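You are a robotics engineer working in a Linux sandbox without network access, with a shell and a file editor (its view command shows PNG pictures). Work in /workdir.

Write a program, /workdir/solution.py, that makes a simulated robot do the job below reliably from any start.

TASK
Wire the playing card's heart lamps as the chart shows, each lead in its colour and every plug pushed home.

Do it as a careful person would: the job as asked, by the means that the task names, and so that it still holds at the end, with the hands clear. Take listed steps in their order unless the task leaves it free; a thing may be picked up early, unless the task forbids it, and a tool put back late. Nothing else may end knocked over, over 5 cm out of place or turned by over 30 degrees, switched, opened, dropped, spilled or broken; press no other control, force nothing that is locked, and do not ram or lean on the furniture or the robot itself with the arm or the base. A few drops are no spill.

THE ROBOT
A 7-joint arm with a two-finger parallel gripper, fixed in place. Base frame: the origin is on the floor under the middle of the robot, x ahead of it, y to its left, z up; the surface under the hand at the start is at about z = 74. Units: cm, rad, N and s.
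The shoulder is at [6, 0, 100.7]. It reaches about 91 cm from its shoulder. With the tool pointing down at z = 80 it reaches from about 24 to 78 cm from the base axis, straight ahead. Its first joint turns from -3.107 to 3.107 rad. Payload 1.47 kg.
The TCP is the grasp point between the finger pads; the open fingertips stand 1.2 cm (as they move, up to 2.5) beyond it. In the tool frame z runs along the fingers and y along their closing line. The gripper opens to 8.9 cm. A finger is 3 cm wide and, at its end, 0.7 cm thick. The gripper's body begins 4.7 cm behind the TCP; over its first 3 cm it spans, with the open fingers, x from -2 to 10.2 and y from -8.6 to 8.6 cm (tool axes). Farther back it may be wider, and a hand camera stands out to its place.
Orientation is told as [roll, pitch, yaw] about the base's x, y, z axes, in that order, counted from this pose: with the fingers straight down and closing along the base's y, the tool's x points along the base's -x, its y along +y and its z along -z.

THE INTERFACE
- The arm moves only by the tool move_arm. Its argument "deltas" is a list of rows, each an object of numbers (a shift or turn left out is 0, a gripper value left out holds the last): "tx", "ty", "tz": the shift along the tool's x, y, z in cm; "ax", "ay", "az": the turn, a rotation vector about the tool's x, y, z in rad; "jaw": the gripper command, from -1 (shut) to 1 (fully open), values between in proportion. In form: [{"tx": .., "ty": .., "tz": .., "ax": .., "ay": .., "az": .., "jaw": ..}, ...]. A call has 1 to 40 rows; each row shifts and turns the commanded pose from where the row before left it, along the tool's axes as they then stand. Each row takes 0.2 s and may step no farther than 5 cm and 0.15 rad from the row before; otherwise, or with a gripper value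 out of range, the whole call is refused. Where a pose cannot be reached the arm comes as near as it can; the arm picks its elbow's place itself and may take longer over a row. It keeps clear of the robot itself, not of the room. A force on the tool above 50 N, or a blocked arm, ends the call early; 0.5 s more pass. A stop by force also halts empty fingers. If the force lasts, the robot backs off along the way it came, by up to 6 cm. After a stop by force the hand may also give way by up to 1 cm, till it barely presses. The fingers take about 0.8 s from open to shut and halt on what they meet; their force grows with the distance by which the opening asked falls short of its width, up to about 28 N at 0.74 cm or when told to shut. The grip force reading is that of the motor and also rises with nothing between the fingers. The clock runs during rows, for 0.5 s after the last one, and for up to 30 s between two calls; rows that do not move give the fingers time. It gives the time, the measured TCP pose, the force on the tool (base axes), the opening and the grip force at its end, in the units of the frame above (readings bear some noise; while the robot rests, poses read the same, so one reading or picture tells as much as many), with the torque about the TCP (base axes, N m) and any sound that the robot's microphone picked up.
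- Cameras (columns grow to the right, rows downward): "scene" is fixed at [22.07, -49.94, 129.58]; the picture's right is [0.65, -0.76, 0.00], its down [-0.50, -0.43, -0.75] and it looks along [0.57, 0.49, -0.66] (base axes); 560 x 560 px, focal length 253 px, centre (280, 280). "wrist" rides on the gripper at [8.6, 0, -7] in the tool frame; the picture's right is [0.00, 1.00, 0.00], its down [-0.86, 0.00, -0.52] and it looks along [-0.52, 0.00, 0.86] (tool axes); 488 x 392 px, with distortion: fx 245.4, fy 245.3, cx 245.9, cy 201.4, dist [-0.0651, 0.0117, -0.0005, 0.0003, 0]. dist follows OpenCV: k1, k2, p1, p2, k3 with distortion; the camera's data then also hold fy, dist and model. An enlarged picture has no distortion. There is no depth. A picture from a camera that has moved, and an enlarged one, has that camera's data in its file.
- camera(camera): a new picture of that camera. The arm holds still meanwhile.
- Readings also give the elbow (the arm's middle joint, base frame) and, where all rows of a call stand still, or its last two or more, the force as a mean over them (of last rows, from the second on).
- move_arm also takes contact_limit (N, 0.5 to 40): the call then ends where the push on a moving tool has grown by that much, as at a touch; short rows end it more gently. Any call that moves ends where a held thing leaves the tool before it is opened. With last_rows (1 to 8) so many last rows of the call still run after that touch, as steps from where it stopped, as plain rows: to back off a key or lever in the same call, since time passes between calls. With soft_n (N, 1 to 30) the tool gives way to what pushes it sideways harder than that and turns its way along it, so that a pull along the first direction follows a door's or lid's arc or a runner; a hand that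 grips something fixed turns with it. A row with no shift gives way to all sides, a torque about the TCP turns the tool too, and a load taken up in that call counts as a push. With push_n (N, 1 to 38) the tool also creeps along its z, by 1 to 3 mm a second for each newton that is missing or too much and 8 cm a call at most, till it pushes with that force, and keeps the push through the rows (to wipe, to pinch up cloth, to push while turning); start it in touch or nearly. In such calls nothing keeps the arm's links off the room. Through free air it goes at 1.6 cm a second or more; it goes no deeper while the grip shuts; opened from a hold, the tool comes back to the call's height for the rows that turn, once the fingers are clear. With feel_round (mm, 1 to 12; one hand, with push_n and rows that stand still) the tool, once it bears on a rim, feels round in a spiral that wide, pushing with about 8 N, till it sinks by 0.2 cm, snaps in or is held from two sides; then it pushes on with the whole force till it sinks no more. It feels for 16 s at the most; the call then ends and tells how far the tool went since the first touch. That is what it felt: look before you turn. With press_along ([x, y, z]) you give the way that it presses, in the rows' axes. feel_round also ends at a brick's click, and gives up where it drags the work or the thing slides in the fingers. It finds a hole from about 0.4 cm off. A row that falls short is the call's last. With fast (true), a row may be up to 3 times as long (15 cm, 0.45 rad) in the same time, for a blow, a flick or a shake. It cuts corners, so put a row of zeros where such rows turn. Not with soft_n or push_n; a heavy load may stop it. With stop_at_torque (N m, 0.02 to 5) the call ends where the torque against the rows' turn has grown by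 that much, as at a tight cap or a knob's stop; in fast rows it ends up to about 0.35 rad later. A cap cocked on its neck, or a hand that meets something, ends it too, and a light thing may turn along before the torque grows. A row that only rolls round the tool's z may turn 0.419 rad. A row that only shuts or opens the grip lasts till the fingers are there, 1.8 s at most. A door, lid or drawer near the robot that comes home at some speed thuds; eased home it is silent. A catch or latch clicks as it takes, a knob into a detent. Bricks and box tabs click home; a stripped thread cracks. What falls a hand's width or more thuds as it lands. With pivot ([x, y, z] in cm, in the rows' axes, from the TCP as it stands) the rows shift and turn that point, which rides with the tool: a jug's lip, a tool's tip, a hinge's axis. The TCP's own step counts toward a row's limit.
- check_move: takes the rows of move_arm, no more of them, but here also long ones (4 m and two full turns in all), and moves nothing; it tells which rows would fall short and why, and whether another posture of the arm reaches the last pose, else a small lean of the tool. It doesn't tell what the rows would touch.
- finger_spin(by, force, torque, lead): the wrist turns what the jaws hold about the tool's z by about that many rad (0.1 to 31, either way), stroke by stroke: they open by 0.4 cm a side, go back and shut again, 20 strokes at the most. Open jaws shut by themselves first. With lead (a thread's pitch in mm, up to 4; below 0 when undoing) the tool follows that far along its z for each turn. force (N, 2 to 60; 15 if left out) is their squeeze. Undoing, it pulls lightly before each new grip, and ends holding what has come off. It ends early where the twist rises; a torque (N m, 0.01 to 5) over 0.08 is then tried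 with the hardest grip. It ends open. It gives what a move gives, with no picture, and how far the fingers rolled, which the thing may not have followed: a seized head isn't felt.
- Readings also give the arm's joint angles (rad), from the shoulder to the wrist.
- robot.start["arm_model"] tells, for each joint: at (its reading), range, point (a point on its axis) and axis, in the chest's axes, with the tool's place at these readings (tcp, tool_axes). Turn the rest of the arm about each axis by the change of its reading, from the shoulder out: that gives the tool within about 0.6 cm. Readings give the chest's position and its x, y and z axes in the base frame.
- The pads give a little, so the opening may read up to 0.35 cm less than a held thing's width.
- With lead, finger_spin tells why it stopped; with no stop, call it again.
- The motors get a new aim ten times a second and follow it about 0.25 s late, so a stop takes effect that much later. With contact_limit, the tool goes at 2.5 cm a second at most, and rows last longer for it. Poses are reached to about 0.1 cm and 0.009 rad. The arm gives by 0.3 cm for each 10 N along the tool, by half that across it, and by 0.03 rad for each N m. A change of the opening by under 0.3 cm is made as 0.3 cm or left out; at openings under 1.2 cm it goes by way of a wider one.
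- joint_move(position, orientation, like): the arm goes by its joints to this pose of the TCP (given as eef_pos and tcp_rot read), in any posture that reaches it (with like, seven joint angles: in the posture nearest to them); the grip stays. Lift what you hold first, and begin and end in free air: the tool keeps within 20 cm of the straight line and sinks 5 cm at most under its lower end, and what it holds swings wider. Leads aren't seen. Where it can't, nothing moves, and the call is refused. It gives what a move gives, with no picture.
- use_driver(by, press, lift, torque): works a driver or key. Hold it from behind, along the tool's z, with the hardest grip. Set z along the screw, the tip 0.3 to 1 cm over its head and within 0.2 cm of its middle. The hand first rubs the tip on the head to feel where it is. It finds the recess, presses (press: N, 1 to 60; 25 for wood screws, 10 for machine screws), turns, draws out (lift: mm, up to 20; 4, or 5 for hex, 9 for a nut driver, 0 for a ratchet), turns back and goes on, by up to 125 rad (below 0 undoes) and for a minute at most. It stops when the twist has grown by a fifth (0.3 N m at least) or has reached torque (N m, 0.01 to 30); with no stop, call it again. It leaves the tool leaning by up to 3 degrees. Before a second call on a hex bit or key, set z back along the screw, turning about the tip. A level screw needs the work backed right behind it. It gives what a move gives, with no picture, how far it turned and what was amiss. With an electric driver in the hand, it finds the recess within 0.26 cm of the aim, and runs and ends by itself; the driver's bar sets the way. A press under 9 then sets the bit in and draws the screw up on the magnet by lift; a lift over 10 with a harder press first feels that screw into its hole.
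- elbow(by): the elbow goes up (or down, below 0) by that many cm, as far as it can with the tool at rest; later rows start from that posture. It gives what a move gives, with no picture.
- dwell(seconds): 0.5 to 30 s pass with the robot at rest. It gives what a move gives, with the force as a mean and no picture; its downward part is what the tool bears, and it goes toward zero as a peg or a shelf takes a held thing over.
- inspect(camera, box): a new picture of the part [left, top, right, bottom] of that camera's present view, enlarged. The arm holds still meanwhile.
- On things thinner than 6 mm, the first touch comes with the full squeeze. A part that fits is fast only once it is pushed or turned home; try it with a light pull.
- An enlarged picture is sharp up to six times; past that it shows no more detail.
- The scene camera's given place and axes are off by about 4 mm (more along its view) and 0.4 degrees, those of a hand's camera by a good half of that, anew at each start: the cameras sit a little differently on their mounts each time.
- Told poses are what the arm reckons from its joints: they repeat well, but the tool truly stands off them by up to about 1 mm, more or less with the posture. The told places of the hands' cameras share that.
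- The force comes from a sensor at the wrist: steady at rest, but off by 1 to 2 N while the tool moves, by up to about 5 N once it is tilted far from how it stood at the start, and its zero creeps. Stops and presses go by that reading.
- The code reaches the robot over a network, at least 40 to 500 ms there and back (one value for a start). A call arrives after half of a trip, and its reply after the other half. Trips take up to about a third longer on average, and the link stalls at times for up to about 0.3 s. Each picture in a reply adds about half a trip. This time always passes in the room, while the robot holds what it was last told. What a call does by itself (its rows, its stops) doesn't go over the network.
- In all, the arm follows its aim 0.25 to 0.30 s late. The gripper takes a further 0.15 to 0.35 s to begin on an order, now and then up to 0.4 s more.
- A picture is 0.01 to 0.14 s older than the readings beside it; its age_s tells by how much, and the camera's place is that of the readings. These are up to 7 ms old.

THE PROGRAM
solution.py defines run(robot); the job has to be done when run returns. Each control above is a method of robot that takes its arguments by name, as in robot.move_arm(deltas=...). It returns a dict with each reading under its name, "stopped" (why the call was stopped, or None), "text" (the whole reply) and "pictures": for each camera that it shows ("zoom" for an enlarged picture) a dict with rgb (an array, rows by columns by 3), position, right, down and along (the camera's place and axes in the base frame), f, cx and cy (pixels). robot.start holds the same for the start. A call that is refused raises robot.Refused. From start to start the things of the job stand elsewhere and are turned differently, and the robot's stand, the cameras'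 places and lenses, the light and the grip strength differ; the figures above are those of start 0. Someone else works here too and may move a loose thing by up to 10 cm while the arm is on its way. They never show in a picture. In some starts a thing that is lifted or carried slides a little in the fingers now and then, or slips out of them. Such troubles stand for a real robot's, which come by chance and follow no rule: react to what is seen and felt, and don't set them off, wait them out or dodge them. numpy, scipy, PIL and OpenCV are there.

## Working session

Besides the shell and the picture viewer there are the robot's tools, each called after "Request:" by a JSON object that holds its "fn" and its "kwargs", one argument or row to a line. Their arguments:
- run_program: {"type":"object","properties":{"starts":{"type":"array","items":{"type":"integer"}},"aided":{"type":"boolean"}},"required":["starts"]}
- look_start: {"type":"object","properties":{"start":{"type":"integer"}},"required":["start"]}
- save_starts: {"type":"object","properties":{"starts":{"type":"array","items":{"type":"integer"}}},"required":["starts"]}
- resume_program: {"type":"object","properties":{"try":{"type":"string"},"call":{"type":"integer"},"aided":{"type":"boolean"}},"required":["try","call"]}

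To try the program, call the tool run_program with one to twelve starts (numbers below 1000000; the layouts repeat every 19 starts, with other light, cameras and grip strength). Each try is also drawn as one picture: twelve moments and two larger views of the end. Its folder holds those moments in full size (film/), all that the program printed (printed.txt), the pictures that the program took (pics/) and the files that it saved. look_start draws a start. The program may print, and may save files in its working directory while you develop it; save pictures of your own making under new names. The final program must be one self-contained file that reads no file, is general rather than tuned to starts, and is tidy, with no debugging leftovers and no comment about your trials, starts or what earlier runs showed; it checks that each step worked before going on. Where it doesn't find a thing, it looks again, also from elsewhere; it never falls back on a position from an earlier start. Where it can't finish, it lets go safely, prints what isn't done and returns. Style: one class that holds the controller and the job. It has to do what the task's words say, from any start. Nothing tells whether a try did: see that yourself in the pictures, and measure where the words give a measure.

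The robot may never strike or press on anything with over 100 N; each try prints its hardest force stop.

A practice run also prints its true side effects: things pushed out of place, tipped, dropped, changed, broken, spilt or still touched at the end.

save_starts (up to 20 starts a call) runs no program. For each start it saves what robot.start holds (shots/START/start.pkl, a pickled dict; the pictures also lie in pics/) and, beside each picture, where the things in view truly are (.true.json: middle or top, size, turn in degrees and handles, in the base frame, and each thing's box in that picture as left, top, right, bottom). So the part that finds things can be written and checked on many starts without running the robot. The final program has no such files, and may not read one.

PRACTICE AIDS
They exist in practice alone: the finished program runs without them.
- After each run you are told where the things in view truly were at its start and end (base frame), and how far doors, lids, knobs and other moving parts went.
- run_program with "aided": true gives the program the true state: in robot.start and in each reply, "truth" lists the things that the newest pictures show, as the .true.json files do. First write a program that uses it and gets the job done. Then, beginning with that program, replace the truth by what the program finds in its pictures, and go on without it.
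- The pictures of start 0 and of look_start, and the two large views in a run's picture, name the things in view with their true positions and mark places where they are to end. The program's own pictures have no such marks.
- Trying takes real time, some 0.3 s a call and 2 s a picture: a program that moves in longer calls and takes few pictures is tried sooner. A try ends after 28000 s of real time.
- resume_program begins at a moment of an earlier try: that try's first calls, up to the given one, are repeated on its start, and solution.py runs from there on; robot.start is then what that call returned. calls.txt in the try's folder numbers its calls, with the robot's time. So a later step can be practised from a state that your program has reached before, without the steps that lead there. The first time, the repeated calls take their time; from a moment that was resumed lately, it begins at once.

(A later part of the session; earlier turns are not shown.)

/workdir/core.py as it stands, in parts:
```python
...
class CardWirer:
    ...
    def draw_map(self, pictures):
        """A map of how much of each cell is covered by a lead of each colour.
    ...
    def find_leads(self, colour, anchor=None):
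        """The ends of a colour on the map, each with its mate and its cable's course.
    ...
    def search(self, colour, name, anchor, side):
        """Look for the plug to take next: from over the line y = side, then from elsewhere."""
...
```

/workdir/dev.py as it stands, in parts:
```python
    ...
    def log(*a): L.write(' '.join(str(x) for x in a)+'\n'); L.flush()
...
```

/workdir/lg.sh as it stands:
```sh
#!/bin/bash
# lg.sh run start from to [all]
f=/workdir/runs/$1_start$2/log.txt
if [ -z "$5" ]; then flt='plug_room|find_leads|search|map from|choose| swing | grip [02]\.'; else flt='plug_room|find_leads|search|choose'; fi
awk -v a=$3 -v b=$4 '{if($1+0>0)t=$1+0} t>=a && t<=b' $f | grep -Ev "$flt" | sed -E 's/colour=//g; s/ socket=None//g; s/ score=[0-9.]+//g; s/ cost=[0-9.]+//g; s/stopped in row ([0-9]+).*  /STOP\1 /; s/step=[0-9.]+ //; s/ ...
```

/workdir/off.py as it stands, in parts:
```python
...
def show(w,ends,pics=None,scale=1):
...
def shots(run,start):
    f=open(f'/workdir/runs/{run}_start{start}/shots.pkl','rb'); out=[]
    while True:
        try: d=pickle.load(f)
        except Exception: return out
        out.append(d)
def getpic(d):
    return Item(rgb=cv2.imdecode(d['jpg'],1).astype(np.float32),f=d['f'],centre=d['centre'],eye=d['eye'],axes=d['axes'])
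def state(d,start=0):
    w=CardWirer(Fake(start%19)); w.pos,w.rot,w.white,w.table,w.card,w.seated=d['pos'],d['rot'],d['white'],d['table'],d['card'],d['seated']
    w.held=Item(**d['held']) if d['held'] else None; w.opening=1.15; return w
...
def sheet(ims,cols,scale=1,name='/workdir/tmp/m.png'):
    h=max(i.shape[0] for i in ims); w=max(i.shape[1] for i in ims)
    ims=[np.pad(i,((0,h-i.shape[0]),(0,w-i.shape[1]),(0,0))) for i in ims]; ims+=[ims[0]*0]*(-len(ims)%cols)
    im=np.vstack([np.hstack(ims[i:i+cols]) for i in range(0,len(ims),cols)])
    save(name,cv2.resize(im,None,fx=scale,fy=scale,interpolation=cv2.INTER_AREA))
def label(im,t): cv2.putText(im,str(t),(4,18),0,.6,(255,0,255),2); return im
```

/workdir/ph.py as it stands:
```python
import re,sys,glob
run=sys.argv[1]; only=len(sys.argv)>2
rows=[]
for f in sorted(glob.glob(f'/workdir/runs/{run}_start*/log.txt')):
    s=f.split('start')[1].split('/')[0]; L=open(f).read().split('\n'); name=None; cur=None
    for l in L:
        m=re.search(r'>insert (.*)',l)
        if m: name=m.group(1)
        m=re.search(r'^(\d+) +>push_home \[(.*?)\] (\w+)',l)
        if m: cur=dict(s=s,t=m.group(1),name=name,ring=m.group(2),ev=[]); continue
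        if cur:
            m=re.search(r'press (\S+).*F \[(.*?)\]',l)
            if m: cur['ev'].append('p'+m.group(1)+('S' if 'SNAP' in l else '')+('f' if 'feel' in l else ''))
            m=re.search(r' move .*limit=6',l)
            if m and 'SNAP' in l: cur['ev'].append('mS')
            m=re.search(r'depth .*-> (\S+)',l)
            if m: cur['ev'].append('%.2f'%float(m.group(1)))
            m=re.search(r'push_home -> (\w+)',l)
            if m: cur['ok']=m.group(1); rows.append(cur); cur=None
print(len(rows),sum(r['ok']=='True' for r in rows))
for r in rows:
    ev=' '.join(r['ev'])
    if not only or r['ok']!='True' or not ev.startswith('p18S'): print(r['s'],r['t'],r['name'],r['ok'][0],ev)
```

```bash
cd /workdir; ls x*.py; cat x2.py | head -40; cat > t30.py <<'E'
import re,glob,sys,numpy as np
for f in sorted(sum([glob.glob(f'runs/{r}_start*/log.txt') for r in sys.argv[1:]],[])):
    L=open(f).read().split('\n'); out=[]; prev=''; checked=False
    for l in L:
        m=re.search(r'F (\[.*?\]) o ([0-9.]+)',l)
        if 'check_plug' in l and '>' in l: checked=True
        if not m: continue
        F=np.array(eval(m.group(1))); o=float(m.group(2)); t=l.split()[0]; kind=l.split()[1]
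        if kind in('move','swing') and np.linalg.norm(F)>4.5 and (o>1.5 or o<0.6): out.append(f'{t}:{kind} F{F.tolist()} o{o}')
        z=float(re.search(r'@ \[.*, (.*?)\] F',l).group(1))
        if kind=='grip' and l.split()[2]=='0' and z>84 and o>0.1: out.append(f'{t}:shut{o}')
    print(f[5:-8],out)
E
python3 t30.py 019 020 021
```

```text
x1.py
x2.py
x3.py
x4.py
def main(robot):
    w=CardWirer(robot); np.set_printoptions(precision=2,suppress=True)
    def pr(t,pos,rot):
        print(t,'t%.0f'%w.reply['clock'],'err',w.pos-pos,'%.3f'%Rotation.from_matrix(w.rot.T@rot).magnitude(),'j',w.joints[[0,1,2,4,6]],'el',np.round(w.reply['elbow']),str(w.reply['stopped'] or '')[:60])
    for p0,y0,p1,roll in (((45,-10),1.4,(51,19),0),((45,-10),1.4,(51,19),0.24),((45,-35),-1.4,(51,-28),-0.24),((45,-35),-1.4,(66,-22),-0.24),((45,10),-0.8,(42,0),0),((45,10),0.8,(66,0),0.12)):
        w.swing(np.r_[p0,85.],w.attitude(y0))
        pos=np.r_[p1,84.]; rot=Rotation.from_euler('x',roll).as_matrix()@w.attitude(0)
        w.move(pos,rot,step=2,limit=5); pr(f'-- {p1} {roll}',pos,rot)
        for k in range(2):
            if abs(w.joints[6])>2.95:
                w.note(robot.elbow(by=-2)); pr('elbow',pos,rot)
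        pos=pos-[0,0,2]; w.move(pos,rot,step=.5,limit=5); pr('down',pos,rot)
        pos=pos+[3,0,0]; w.move(pos,rot,step=.5,limit=5); pr('fwd',pos,rot)
        w.move(pos+[-3,0,5],rot)
DEV_MAIN=main
019_start0 []
019_start1 []
019_start2 []
019_start3 []
019_start4 []
019_start5 []
019_start6 []
019_start7 []
019_start8 []
019_start9 []
020_start10 ['155:move F[0.5, -4.6, -1.5] o0.24']
020_start11 ['909:shut0.28']
020_start12 []
020_start13 []
020_start14 ['419:move F[5.4, 0.6, -1.1] o0.33', '430:shut0.24', '439:shut0.21', '449:shut0.24', '457:shut0.24']
020_start15 ['292:move F[1.2, -4.1, -1.8] o0.24', '331:move F[2.6, -3.5, -1.3] o0.28', '368:move F[2.6, -3.8, -0.7] o0.28', '1076:move F[1.4, 3.9, -2.2] o2.16']
020_start16 []
020_start17 []
020_start18 []
020_start5 []
020_start7 []
021_start19 []
021_start20 ['1576:move F[0.6, -0.4, 5.0] o2.16']
021_start21 []
021_start22 []
021_start23 []
021_start24 ['1121:shut0.15']
021_start25 []
021_start26 []
021_start27 []
021_start28 ['1199:move F[30.9, -3.8, -24.7] o2.11', '1220:shut0.35', '1224:shut0.23', '1228:shut0.23', '1249:shut0.2', '1254:shut0.23', '1261:shut0.31', '1266:shut0.23', '1372:move F[-4.4, -1.1, -1.1] o0.59', '1372:move F[-7.4, -1.4, -1.3] o0.59', '1587:shut1.21']
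```

```bash
cd /workdir; sed -n 690,698p runs/021_start28/calls.txt; cp solution.py sol_021.py; cat > solution.py <<'E'
import numpy as np,cv2
def run(robot):
    def snap(t):
        p=robot.camera(camera='wrist'); q=robot.inspect(camera='scene',box=[200,170,340,310])
    def go(t,**k):
        r=robot.move_arm(**k); print(t,r['eef_pos'],r['force'],r['opening'],r['stopped']); return r
    snap(0)
    for i in range(4):
        r=go('up',deltas=[{'tz':-1.2}]*2,contact_limit=5); snap(i)
        if r['stopped']: break
E
```

```text
690 1188.3 s joint_move
691 1192.8 s move_arm
692 1194.2 s move_arm
693 1195.4 s move_arm
694 1197.1 s move_arm
695 1199.1 s move_arm
696 1200.6 s move_arm
697 1202.0 s move_arm
698 1203.9 s joint_move
```

Request:
{"fn": "resume_program", "kwargs": {
  "try": "021_start28",
  "call": 694
}}

```text
start 28: the program ran to its end; ended at 1202 s after 8 calls; force stops 0; side effects: card green lead is still touched; picture: runs/022_start28/film.png
truly, at the start (base frame, cm): red lead middle [53.3, 28.1, 74.3]; red plug middle [65.4, 31.4, 74.6], turned -84.0 degrees; red plug middle [64.5, 28.0, 74.6], turned -76.0 degrees; blue lead middle [61.0, -30.9, 74.2]; blue plug middle [73.6, -31.6, 74.6], turned -116.0 degrees; blue plug middle [71.6, -35.5, 74.6], turned -117.0 degrees; green lead middle [60.0, -39.6, 74.3]; green plug middle [73.0, -41.0, 74.6], turned -102.0 degrees; green plug middle [70.5, -42.7, 74.6], turned -94.0 degrees; green lead middle [63.3, -46.1, 74.3]; green plug middle [74.4, -50.5, 74.6], turned -123.0 degrees; green plug middle [72.7, -54.5, 74.6], turned -123.0 degrees; green lead middle [61.5, 22.6, 74.3]; green plug middle [73.6, 21.3, 74.6], turned -104.0 degrees; green plug middle [72.7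, 17.4, 74.6], turned -109.0 degrees; green lead middle [64.9, 42.2, 74.2]
truly, at the end (base frame, cm): red lead middle [55.7, 2.7, 76.6]; red plug middle [70.5, -3.4, 76.0], turned -90.0 degrees; red plug middle [55.0, -2.8, 76.0], turned -90.0 degrees; blue lead middle [56.4, -14.5, 76.6]; blue plug middle [55.2, -11.7, 76.0], turned -90.0 degrees; blue plug middle [70.7, -7.0, 76.0], turned -90.0 degrees; green lead middle [60.3, -12.5, 79.7]; green plug middle [70.7, -19.7, 76.0], turned -90.0 degrees; green plug middle [70.7, -10.6, 76.1], turned -91.0 degrees; green lead middle [57.3, -21.4, 80.4]; green plug middle [55.2, -19.7, 76.0], turned -90.0 degrees; green plug middle [70.7, -23.3, 76.0], turned -90.0 degrees; green lead middle [47.4, -6.9, 74.6]; green plug middle [55.2, -23.3, 76.0], turned -90.0 degrees; green lead middle [54.8, 12.9, 75.6]; green plug middle [70.7, 9.3, 76.0], turned -90.0 degrees
up [54.26, -11.74, 80.36] [1.5, -1.0, -0.6] 2.18 None
up [54.48, -11.65, 82.56] [3.8, -1.0, -2.4] 2.18 stopped in row 2: the force on the tool changed by as much as was asked; the commanded pose now lies on the row's line, as far along as the tool got
```

```bash
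cd /workdir; ls runs/022_start28/pics; python3 - <<'E'
import cv2,glob,numpy as np
fs=sorted(glob.glob('runs/022_start28/pics/*.png'))[-6:]
ims=[cv2.resize(cv2.imread(f),(600,500)) for f in fs]
cv2.imwrite('tmp/m.png',np.vstack([np.hstack(ims[0::2]),np.hstack(ims[1::2])]))
E
```

```text
752_wrist.json
752_wrist.png
753_zoom.json
753_zoom.png
755_wrist.json
755_wrist.png
756_zoom.json
756_zoom.png
758_wrist.json
758_wrist.png
759_zoom.json
759_zoom.png
```

View /workdir/tmp/m.png

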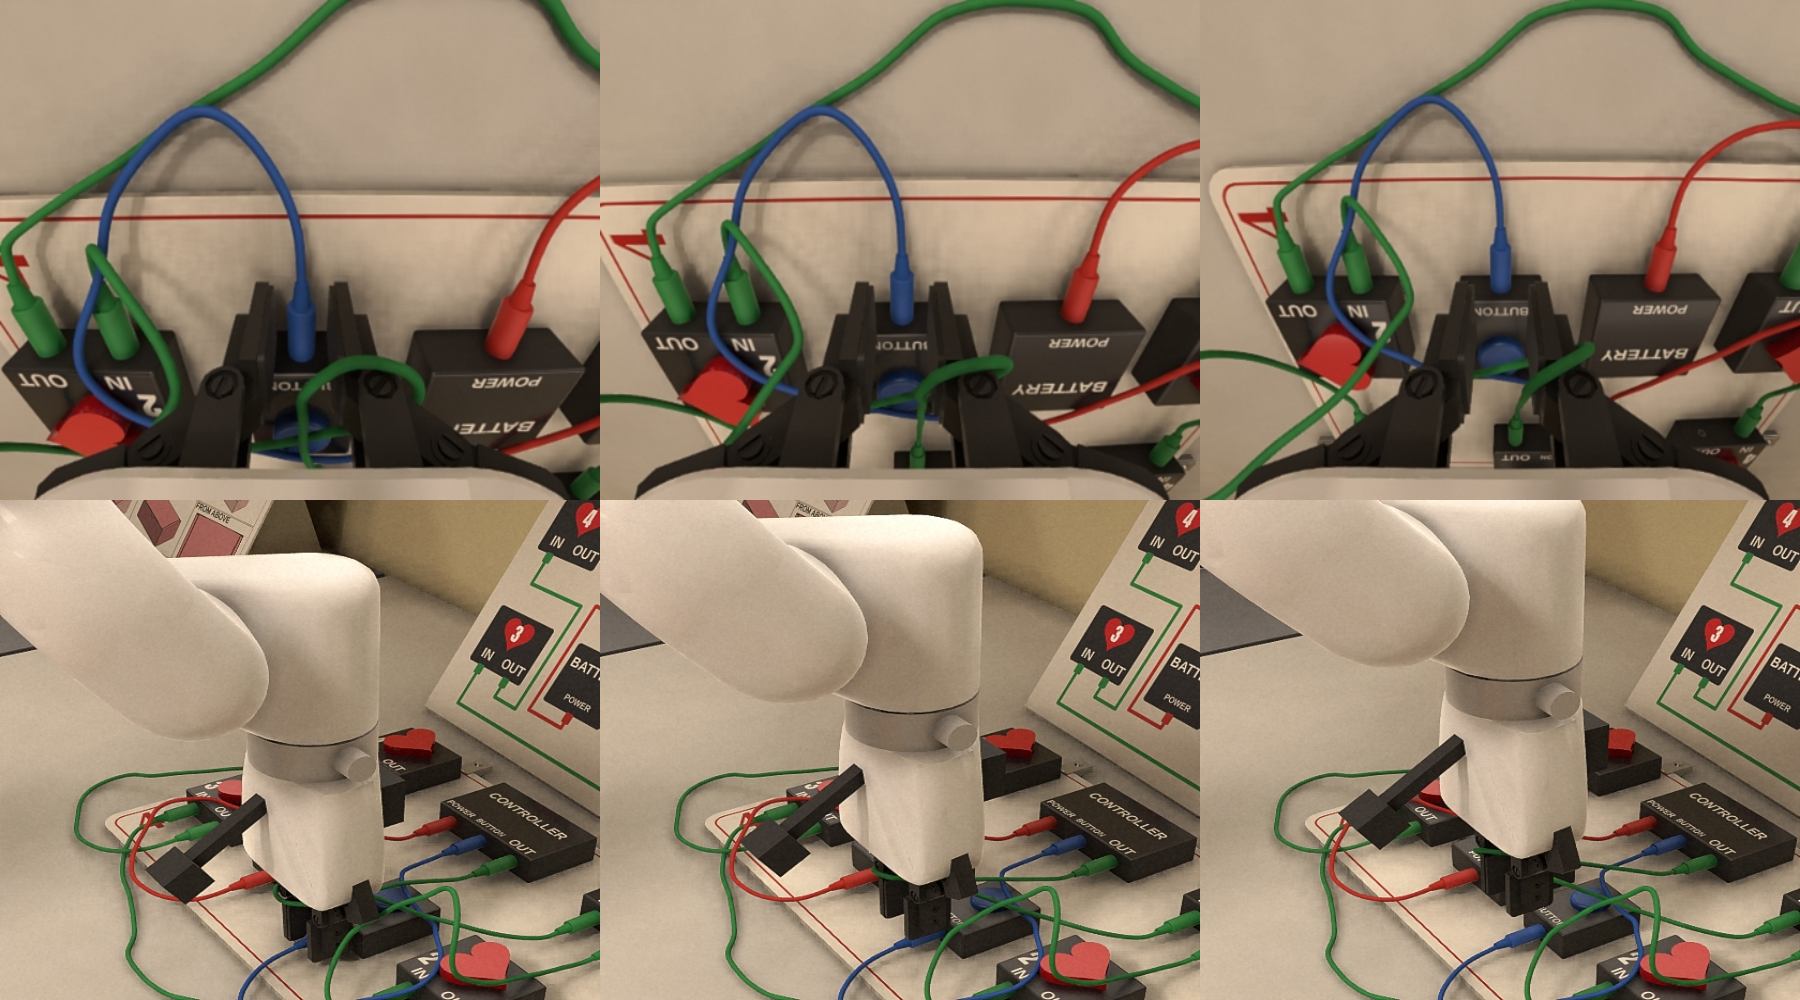

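```bash
cd /workdir; cat > solution.py <<'E'
import numpy as np,cv2
def run(robot):
    def snap():
        p=robot.camera(camera='wrist')
    def go(t,d,n=4,**k):
        d=np.array(d,float)/n
        r=robot.move_arm(deltas=[dict(tx=-d[0],ty=d[1],tz=-d[2])]*n,**k); print(t,r['eef_pos'],r['force'],r['opening'],(r['stopped'] or '')[:20]); return r
    r=robot.start
    for i in range(5):
        r=go('up',[0,0,87.5-r['eef_pos'][2]+(0 if i<3 else 3)],8,contact_limit=5); snap()
        if not r['stopped'] and i>2: break
        F=np.array(r['force'])*[1,1,0]
        if r['stopped']: r=go('give',4*F/np.linalg.norm(F)); snap()
    r=robot.move_arm(deltas=[{'jaw':-1}]); print(r['opening']); snap()
E
```

```text
(no output)
```

Request:
{"fn": "resume_program", "kwargs": {
  "try": "021_start28",
  "call": 694
}}

```text
start 28: the program ran to its end; ended at 1211 s after 12 calls; force stops 0; side effects: none; picture: runs/023_start28/film.png
truly, at the start (base frame, cm): red lead middle [53.3, 28.1, 74.3]; red plug middle [65.4, 31.4, 74.6], turned -84.0 degrees; red plug middle [64.5, 28.0, 74.6], turned -76.0 degrees; blue lead middle [61.0, -30.9, 74.2]; blue plug middle [73.6, -31.6, 74.6], turned -116.0 degrees; blue plug middle [71.6, -35.5, 74.6], turned -117.0 degrees; green lead middle [60.0, -39.6, 74.3]; green plug middle [73.0, -41.0, 74.6], turned -102.0 degrees; green plug middle [70.5, -42.7, 74.6], turned -94.0 degrees; green lead middle [63.3, -46.1, 74.3]; green plug middle [74.4, -50.5, 74.6], turned -123.0 degrees; green plug middle [72.7, -54.5, 74.6], turned -123.0 degrees; green lead middle [61.5, 22.6, 74.3]; green plug middle [73.6, 21.3, 74.6], turned -104.0 degrees; green plug middle [72.7, 17.4, 74.6], turned -109.0 degrees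; green lead middle [64.9, 42.2, 74.2]
truly, at the end (base frame, cm): red lead middle [55.7, 2.7, 76.6]; red plug middle [70.5, -3.4, 76.0], turned -90.0 degrees; red plug middle [55.0, -2.8, 76.0], turned -90.0 degrees; blue lead middle [56.3, -14.5, 76.5]; blue plug middle [55.2, -11.7, 76.0], turned -90.0 degrees; blue plug middle [70.7, -7.0, 76.0], turned -90.0 degrees; green lead middle [60.1, -12.8, 78.1]; green plug middle [70.7, -19.7, 76.0], turned -90.0 degrees; green plug middle [70.7, -10.6, 76.0], turned -90.0 degrees; green lead middle [57.3, -21.4, 80.4]; green plug middle [55.2, -19.7, 76.0], turned -90.0 degrees; green plug middle [70.7, -23.3, 76.0], turned -90.0 degrees; green lead middle [47.4, -6.9, 74.6]; green plug middle [55.2, 9.3, 76.0], turned -90.0 degrees; green plug middle [55.2, -23.3, 76.0], turned -90.0 degrees; green lead middle [54.8, 12.9, 75.6]
up [54.47, -11.72, 82.38] [2.9, -1.3, -1.9] 2.18 stopped in row 5: th
give [57.89, -13.37, 82.27] [0.7, -0.9, -0.5] 2.18 
up [57.9, -13.39, 87.41] [0.4, -0.8, -0.5] 2.18 
up [57.92, -13.4, 87.53] [0.2, -0.9, -0.6] 2.18 
up [57.92, -13.42, 90.5] [0.5, -0.8, -0.6] 2.18 
0.0
```

```bash
cd /workdir; W=170 ./lg.sh 021 24 1105 1135 all | grep -v depth | head -40; W=170 ./lg.sh 021 28 1572 1600 all | grep -v depth | head -40
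```

```text
1112 move [27.07,-21.49,78.1] limit=5 -> True @ [26.96,-21.53,78.18] F [0.3,0.1,-0.2] o 0.25 j [-0.11,-0.51] #668
1112 >let_go
1113 move [27.02,-21.51,77.24] limit=4 -> True @ [27.01,-21.54,77.31] F [0.2,0.2,-0.2] o 0.25 j [-0.12,-0.52] #669
1116 move [27.02,-21.52,76.07] <rot 2.87 -0.01> limit=2.50 -> False @ [27.06,-21.54,76.44] F [0.1,0.0,0.1] o 0.25 j [-0.12,-0.52] STOP9 #670
1116 touch [0,0,-1.0] 1.20 0.00 -> True @ [27.06,-21.54,76.44] F [0.1,0.0,0.1] o 0.25 j [-0.12,-0.52] STOP9 #670
1117 grip 2.20 -> None @ [27.07,-21.53,76.49] F [0.2,0.9,1.7] o 2.12 j [-0.12,-0.52] #671
1119 move [27.06,-21.54,87.44] limit=None -> True @ [27.09,-21.61,87.43] F [0.4,0.0,-0.4] o 2.15 j [-0.11,-0.49] #672
1121 grip 0 -> None @ [27.12,-21.62,87.4] F [2.0,0.8,0.0] o 0.15 j [-0.11,-0.49] #673
1122 grip 2.20 -> None @ [27.03,-21.66,87.38] F [0.1,0.3,-0.1] o 2.15 j [-0.11,-0.5] #674
1123 move [28.34,-17.77,87.44] -> True @ [28.3,-17.83,87.39] F [0.0,-0.4,0.1] o 2.15 j [-0.04,-0.4] #675
1124 grip 0 -> None @ [28.31,-17.82,87.37] F [-0.2,-0.1,0.1] o 0.0 j [-0.04,-0.4] #676
1126 swing [45.43,-23.26,111.96] <rot 3.14 -0.00> -> None @ [45.49,-23.24,111.94] F [-0.1,0.0,-0.2] o 0.0 j [-0.01,-0.53] #677
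1128 swing [51.19,-23.26,108.25] <rot 3.14 -0.63> -> None @ [51.22,-23.24,108.31] F [0.0,0.4,-0.1] o 0.0 j [-0.03,-0.87] #680
 map from pics [205,206,207,208]
1128 route {blue pos=[31.6,-20.08,74.35] yaw=-0.94 mate=[54.93,-10.99,74.35] margin=33.80} controller BUTTON -> (-2.85,True)
1128 >pick {blue pos=[31.6,-20.08,74.35] yaw=-0.94 mate=[54.93,-10.99,74.35] margin=33.80} -2.85
1131 grip 2.20 -> None @ [51.21,-23.23,108.23] F [-0.1,0.4,-0.1] o 2.2 j [-0.03,-0.87] #683
1134 swing [24.8,-24.34,87.31] <rot -0.94 -0.00> -2.85 -> None @ [24.8,-24.32,87.3] F [-0.2,0.2,0.0] o 2.2 j [-0.4,-2.93] #684
1575 move [42.45,-16.93,83.05] <rot -0.13 -0.00> limit=5 -> True @ [42.46,-16.91,82.96] F [1.0,-0.5,-0.7] o 1.13 j [-0.44,2.84] #963
1575 >let_go
1579 move [42.46,-16.92,77.4] limit=4 -> True @ [42.47,-16.96,77.42] F [1.1,-0.5,-0.4] o 1.13 j [-0.41,2.73] #964
1582 move [42.46,-16.94,76.21] <rot -0.13 0.00> limit=2.50 -> False @ [42.42,-16.99,76.56] F [0.6,-0.2,0.6] o 1.13 j [-0.4,2.71] STOP10 #965
1582 touch [0,0,-1.0] 1.20 0.00 -> True @ [42.42,-16.99,76.56] F [0.6,-0.2,0.6] o 1.13 j [-0.4,2.71] STOP10 #965
1583 grip 2.20 -> None @ [42.42,-16.99,76.55] F [1.0,-0.5,-0.3] o 2.18 j [-0.4,2.71] #966
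1585 move [42.42,-16.99,87.56] limit=None -> True @ [42.44,-16.94,87.53] F [0.7,-0.2,-0.6] o 2.18 j [-0.44,2.88] #967
1587 grip 0 -> None @ [42.47,-16.97,87.56] F [0.9,-0.5,-0.5] o 1.21 j [-0.44,2.88] #968
1588 grip 2.20 -> None @ [42.47,-16.96,87.55] F [0.9,-0.4,-0.7] o 2.15 j [-0.44,2.88] #969
1589 move [46.08,-18.59,87.55] -> True @ [46.14,-18.58,87.46] F [1.3,-0.3,-0.6] o 2.15 j [-0.44,2.82] #970
1590 grip 0 -> None @ [46.17,-18.57,87.48] F [0.7,-0.4,-0.5] o 0.0 j [-0.44,2.82] #971
1595 swing [45.43,-17.16,112.02] <rot 3.14 -0.00> -> None @ [45.49,-17.15,112.07] F [0.9,-0.4,-0.6] o 0.0 j [-0.07,-0.4] #972
1597 swing [51.19,-17.16,108.31] <rot 3.14 -0.63> -> None @ [51.17,-17.18,108.29] F [1.1,-1.0,-0.7] o 0.0 j [0.01,-0.71] #975
 map from pics [308,309,310,311]
1597 route {green pos=[45.9,-15.68,74.41] yaw=1.15 mate=[71.31,-19.69,74.41] margin=5.00} controller OUT -> (1.60,True)
1597 >pick {green pos=[45.9,-15.68,74.41] yaw=1.15 mate=[71.31,-19.69,74.41] margin=5.00} 1.60
```

```bash
cd /workdir; for s in 19 20 21 22 23 24 25 26 27 28; do echo "== $s"; grep -E "^[0-9]+ +>(drag|set_down)|  !(pick|drag|insert|deliver|set_down|search)" runs/021_start$s/log.txt | sed -E 's/\{colour=([a-z]+) pos=\[([0-9.-]+), ([0-9.-]+).*\}/\1(\2,\3)/; s/ +/ /g' | tr '\n' ';' | cut -c1-900; echo; done; python3 ph.py 021
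```

```text
== 19
46 >drag green(63.9,19.58) 2 OUT;226 >drag green(76.2,35.16) 3 OUT;412 >drag green(63.0,-33.56) 2 IN;450 >drag green(50.9,-33.01) 2 IN;555 >drag green(44.5,-38.65) 1 OUT;663 >drag red(75.0,25.92) battery;846 >drag blue(81.0,-34.88) button;1026 >drag green(63.8,-41.35) 1 IN;1152 >set_down controller OUT 1 IN;

== 20
49 >drag green(81.5,27.3) 2 OUT;98 >drag green(65.2,24.5) 2 OUT;234 >drag green(31.6,16.37) 3 IN;344 >drag green(39.9,22.96) 3 OUT;382 >drag green(40.4,29.12) 3 OUT;444 !pick the fingers did not close on a plug;553 >drag green(48.9,-21.35) 4 IN;621 >set_down 4 IN 3 OUT;725 >drag green(70.5,-49.02) 2 IN;1079 >drag blue(81.7,-23.87) button;1147 >set_down button None;1331 >drag green(42.8,18.25) 1 IN;1388 !pick the fingers landed on something;

== 21
42 >drag green(62.7,26.99) 2 OUT;149 >drag green(48.2,18.85) 3 IN;244 >drag green(83.1,34.28) 3 OUT;405 >drag green(72.0,-29.02) 2 IN;569 >drag red(66.9,36.54) battery;867 >drag green(78.5,-33.53) 1 IN;

== 22
52 >drag green(59.9,19.12) 2 OUT;249 >drag green(66.6,39.51) 3 OUT;456 >drag green(63.7,-41.71) 2 IN;649 >drag red(79.1,20.85) battery;849 >drag blue(83.1,-32.88) button;896 >drag blue(55.9,-38.92) button;935 >drag blue(50.0,-40.38) button;1068 >drag blue(47.5,-28.57) controller BUTTON;1185 >drag green(72.8,-49.38) 1 IN;

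== 23
51 >drag green(73.4,28.93) 2 OUT;173 >drag green(48.4,19.36) 3 IN;282 >drag green(64.8,43.25) 3 OUT;478 >drag green(81.9,-27.42) 2 IN;527 >drag green(50.0,-30.72) 2 IN;643 >drag green(49.7,-35.14) 1 OUT;912 >drag blue(65.8,-24.12) button;

== 24
175 >drag green(66.7,20.08) 3 OUT;332 >drag green(77.5,-34.6) 2 IN;374 >drag green(44.6,-29.8) 2 IN;409 >drag green(42.5,-42.33) 2 IN;545 >drag green(41.9,-43.44) 1 OUT;576 >drag green(42.4,-42.17) 1 OUT;607 >drag green(42.5,-41.51) 1 OUT;712 >drag red(72.3,26.04) battery;872 >drag blue(61.5,-31.12) button;903 >drag blue(55.6,-32.55) button;949 !pick the fingers landed on something;976 !pick the fingers landed on something;985 >drag blue(50.8,-35.51) button;1088 >drag blue(56.0,-29.55) controller BUTTON;

== 25
44 >drag green(59.0,45.32) 2 OUT;232 >drag green(70.1,28.74) 3 OUT;398 >drag green(59.7,-38.32) 2 IN;564 >drag red(80.9,36.29) battery;738 >drag blue(83.2,-25.51) button;913 >drag green(76.8,-34.07) 1 IN;

== 26
44 >drag green(73.0,31.21) 2 OUT;159 >drag green(49.0,22.65) 3 IN;256 >drag green(68.1,45.31) 3 OUT;434 >drag green(78.4,-31.88) 2 IN;604 >drag red(59.9,29.17) battery;641 >drag red(40.3,26.46) battery;942 >drag green(72.0,-43.7) 1 IN;

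== 27
43 >drag green(67.7,26.87) 2 OUT;76 >drag green(56.5,27.12) 2 OUT;233 >drag green(60.8,45.71) 3 OUT;395 >drag green(82.1,-27.47) 2 IN;433 >drag green(58.3,-29.48) 2 IN;464 >drag green(52.8,-29.99) 2 IN;639 >drag red(74.0,36.11) battery;801 >drag blue(64.5,-23.54) button;965 >drag green(82.9,-37.1) 1 IN;

== 28
41 >drag green(72.9,17.35) 2 OUT;149 >drag green(57.0,15.6) 3 IN;252 >drag green(76.6,38.02) 3 OUT;423 >drag green(73.0,-41.08) 2 IN;462 >drag green(53.2,-38.48) 2 IN;628 >drag red(65.4,31.28) battery;793 >drag blue(73.6,-31.66) button;958 >drag green(50.9,-29.83) 1 IN;990 >drag green(47.1,-28.86) 1 IN;1085 >drag green(49.4,-33.07) controller OUT;1355 >drag green(72.4,-13.29) controller OUT;1390 >drag green(72.5,-15.04) controller OUT;1395 !drag the cable is not where it was;1414 !pick the plug is not where it was;1424 >drag green(72.6,-13.59) controller OUT;1430 !drag the cable is not where it was;1448 !pick the plug is not where it was;1458 >drag green(72.6,-13.61) controller OUT;1468 !drag the cable is not where it was;1480 >drag green(56.7,-34.26) controller OUT;1486 !drag the cable is not where it was;1496 >drag green(72.5,-13.58) controller OUT;1507 !drag the cable is not where it 

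122 121
19 139 2 OUT T p18S p18 1.44
19 202 3 IN T p18S p18 1.39
19 318 3 OUT T p18S p18 1.45
19 388 4 IN T p18S p18 1.43
19 528 2 IN T p18 1.02 p19S p18 1.47
19 639 1 OUT T p18S p18 1.45
19 752 battery T p18S p18 1.02
19 822 controller POWER T p18S p18 0.99
19 930 button T p18S p18 1.40
19 1002 controller BUTTON T p18S p18 1.43
19 1106 1 IN T p18S p18 1.42
19 1224 controller OUT T p18S p18 1.41
20 209 2 OUT T p18S p18 1.43
20 319 3 IN T p18S p18 1.38
20 528 3 OUT T p18S p18 1.40
20 698 4 IN T p18S p18 1.42
20 825 2 IN T p18S p18 1.42
20 902 1 OUT T p18S p18 1.40
20 978 battery T p18S p18 0.96
20 1053 controller POWER T p18S p18 0.98
20 1220 button T p18S p18 1.41
20 1298 controller BUTTON T p18S p18 1.39
20 1456 1 IN T p18S p18 1.42
20 1528 controller OUT T p18S p18 1.41
21 128 2 OUT T p18S p18 1.40
21 223 3 IN T p18S p18 1.44
21 322 3 OUT T p18S p18 1.44
21 383 4 IN T p18S p18 1.41
21 481 2 IN T p18S p18 1.41
21 546 1 OUT T p18S p18 1.45
21 649 battery T p18S p18 1.01
21 714 controller POWER T p18S p18 0.97
21 779 button T p18S p18 1.44
21 845 controller BUTTON T p18S p18 1.43
21 958 1 IN T p18S p18 1.43
21 1027 controller OUT T p18S p18 1.43
22 154 2 OUT T p18S p18 1.40
22 222 3 IN T p18S p18 1.40
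22 348 3 OUT T p18S p18 1.38
22 429 4 IN T p18S p18 1.39
22 544 2 IN T p18S p18 1.42
22 621 1 OUT T p18S p18 1.42
22 742 battery T p18S p18 0.94
22 820 controller POWER T p18S p18 0.96
22 1040 button T p18S p18 1.40
22 1157 controller BUTTON T p18S p18 1.40
22 1289 1 IN T p18S p18 1.40
22 1370 controller OUT T p18S p18 1.42
23 147 2 OUT T p18S p18 1.42
23 257 3 IN T p18S p18 1.39
23 372 3 OUT T p18S p18 1.41
23 448 4 IN T p18 0.72 p19 1.04 p19S p18 1.55
23 616 2 IN T p18S p18 1.41
23 731 1 OUT T p18S p18 1.42
23 810 battery T p18S p18 0.98
23 886 controller POWER T p18S p18 0.97
23 996 button T p18S p18 1.43
23 1069 controller BUTTON T p18S p18 1.39
23 1146 1 IN T p18S p18 1.41
23 1224 controller OUT T p18S p18 1.42
24 100 2 OUT T p18S p18 1.42
24 154 3 IN T p18S p18 1.40
24 250 3 OUT T p18S p18 1.42
24 311 4 IN T p18S p18 1.43
24 500 2 IN F p18 0.71 p19 0.93 p19 1.06 p25
24 523 2 IN T 0.40 p18S p18 1.44
24 691 1 OUT T p18S p18 1.39
24 787 battery T p18S p18 0.96
24 850 controller POWER T p18S p18 0.96
24 1066 button T p18S p18 1.41
24 1174 controller BUTTON T p18S p18 1.39
24 1240 1 IN T p18S p18 1.42
24 1304 controller OUT T p18S p18 1.42
25 150 2 OUT T p18S p18 1.44
25 211 3 IN T p18S p18 1.44
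25 309 3 OUT T p18S p18 1.40
25 374 4 IN T p18S p18 1.41
25 474 2 IN T p18S p18 1.44
25 542 1 OUT T p18S p18 1.39
25 648 battery T p18S p18 0.96
25 715 controller POWER T p18S p18 1.01
25 822 button T p18S p18 1.42
25 890 controller BUTTON T p18S p18 1.42
25 996 1 IN T p18S p18 1.41
25 1066 controller OUT T p18S p18 1.42
26 137 2 OUT T p18S p18 1.41
26 235 3 IN T p18S p18 1.44
26 343 3 OUT T p18S p18 1.42
26 412 4 IN T p18S p18 1.44
26 513 2 IN T p18S p18 1.43
26 580 1 OUT T p18S p18 1.46
26 716 battery T p18S p18 0.98
26 783 controller POWER T p18S p18 0.97
26 850 button T p18S p18 1.45
26 920 controller BUTTON T p18S p18 1.45
26 1034 1 IN T p18S p18 1.43
26 1102 controller OUT T p18S p18 1.42
27 159 2 OUT T p18S p18 1.39
27 213 3 IN T p18S p18 1.41
27 307 3 OUT T p18S p18 1.44
27 374 4 IN T p18S p18 1.40
27 554 2 IN T p18S p18 1.41
27 616 1 OUT T p18S p18 1.42
27 717 battery T p18S p18 0.95
27 781 controller POWER T p18S p18 0.96
27 879 button T p18S p18 1.41
27 943 controller BUTTON T p18S p18 1.43
27 1045 1 IN T p18S p18 1.38
27 1109 controller OUT T p18S p18 1.40
28 128 2 OUT T p18S p18 1.41
28 230 3 IN T p18S p18 1.42
28 336 3 OUT T p18S p18 1.43
28 402 4 IN T p18S p18 1.40
28 537 2 IN T p18S p18 1.39
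28 605 1 OUT T p18S p18 1.43
28 705 battery T p18S p18 0.95
28 771 controller POWER T p18S p18 0.98
28 870 button T p18S p18 1.42
28 936 controller BUTTON T p18S p18 1.43
28 1062 1 IN T p18S p18 1.40
28 1165 controller OUT T p18S p18 1.40
28 1679 controller OUT T p18S p18 1.43
```

```bash
cd /workdir; for a in "22 840 990" "24 325 450" "27 390 500" "24 865 1030"; do set -- $a; echo "== $a"; W=200 ./lg.sh 021 $1 $2 $3 all | grep -E "map from|plan_drag|>pick" | sed -E 's/plan_drag.*(True|False) ->/plan \1/' | cut -c1-140; done
```

```text
== 22 840 990
 map from pics [129,130,131,132]
849 plan False ({point=[65.06,-33.31,73.96] yaw=-2.93 lean=0.00 length=15.50},[-26.75,-8.27,0.0])
 map from pics [135,136,137,138]
896 plan False ({point=[39.47,-45.36,73.96] yaw=-2.86 lean=0.00 length=24.50},[-5.73,-1.77,0.0])
 map from pics [141,142,143,144]
935 plan True ({point=[40.08,-42.26,73.96] yaw=-3.03 lean=0.00 length=7.50},[-3.07,5.15,0.0])
 map from pics [147,148,149,150]
987 >pick {blue pos=[46.5,-42.32,74.36] yaw=-0.41 mate=[46.4,-35.22,74.36] margin=35.26} 2.75
== 24 325 450
 map from pics [63,64,65,66]
332 plan False ({point=[62.14,-39.28,73.95] yaw=-2.94 lean=0.00 length=13.50},[-30.73,8.94,0.0])
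 map from pics [69,70,71,72]
374 plan False ({point=[35.95,-41.95,73.95] yaw=-2.75 lean=0.00 length=24.50},[-10.24,-9.54,0.0])
 map from pics [75,76,77,78]
409 plan True ({point=[38.3,-50.55,73.95] yaw=2.33 lean=0.00 length=9.50},[0.87,13.97,0.0])
== 27 390 500
 map from pics [75,76,77,78]
395 plan False ({point=[64.13,-26.4,73.98] yaw=3.10 lean=0.00 length=15.50},[-23.73,-3.59,0.0])
 map from pics [81,82,83,84]
433 plan False ({point=[41.77,-34.1,73.98] yaw=-2.99 lean=0.00 length=24.50},[-5.93,-0.9,0.0])
 map from pics [87,88,89,90]
464 plan True ({point=[39.81,-30.7,73.98] yaw=-3.11 lean=0.00 length=10.50},[4.42,-4.05,0.0])
== 24 865 1030
 map from pics [155,156,157,158]
872 plan False ({point=[46.08,-35.2,73.95] yaw=-2.89 lean=0.00 length=13.50},[-5.93,-0.9,0.0])
 map from pics [161,162,163,164]
903 plan False ({point=[48.71,-37.27,73.95] yaw=-2.63 lean=0.00 length=33.50},[-5.73,-1.77,0.0])
 map from pics [167,168,169,170]
932 >pick {blue pos=[53.4,-33.22,74.35] yaw=0.20 mate=[50.9,-35.42,74.35] margin=36.65} 2.31
 map from pics [174,175,176,177]
958 >pick {blue pos=[53.3,-33.29,74.35] yaw=0.20 mate=[50.8,-35.49,74.35] margin=36.89} 2.31
 map from pics [181,182,183,184]
985 plan True ({point=[46.22,-37.77,73.95] yaw=-2.72 lean=0.00 length=2.50},[5.75,-1.72,0.0])
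 map from pics [187,188,189,190]
1024 >pick {blue pos=[56.9,-37.08,74.35] yaw=0.41 mate=[53.3,-31.38,74.35] margin=39.64} 2.08
```

```bash
cd /workdir; cat > mv2.py <<'E'
from off import *
import sys
ims=[]
for a in sys.argv[2:]:
    s,col,*ns=a.split(','); S=shots(sys.argv[1],s)
    for n in map(int,ns):
        w=state(S[n],int(s)); P=[getpic(d) for d in S[n:n+4]]; w.draw_map(P)
        im=show(w,w.find_leads(col),P); 
        ims.append(label(np.ascontiguousarray(im[110:740,130:700]),f'{s} {n}'))
sheet(ims,4,0.75)
E
python3 mv2.py 021 22,blue,129,135,141,147 24,green,63,69,75,81 27,green,75,81,87,93 24,blue,155,161,167,187
```

```text
(no output)
```

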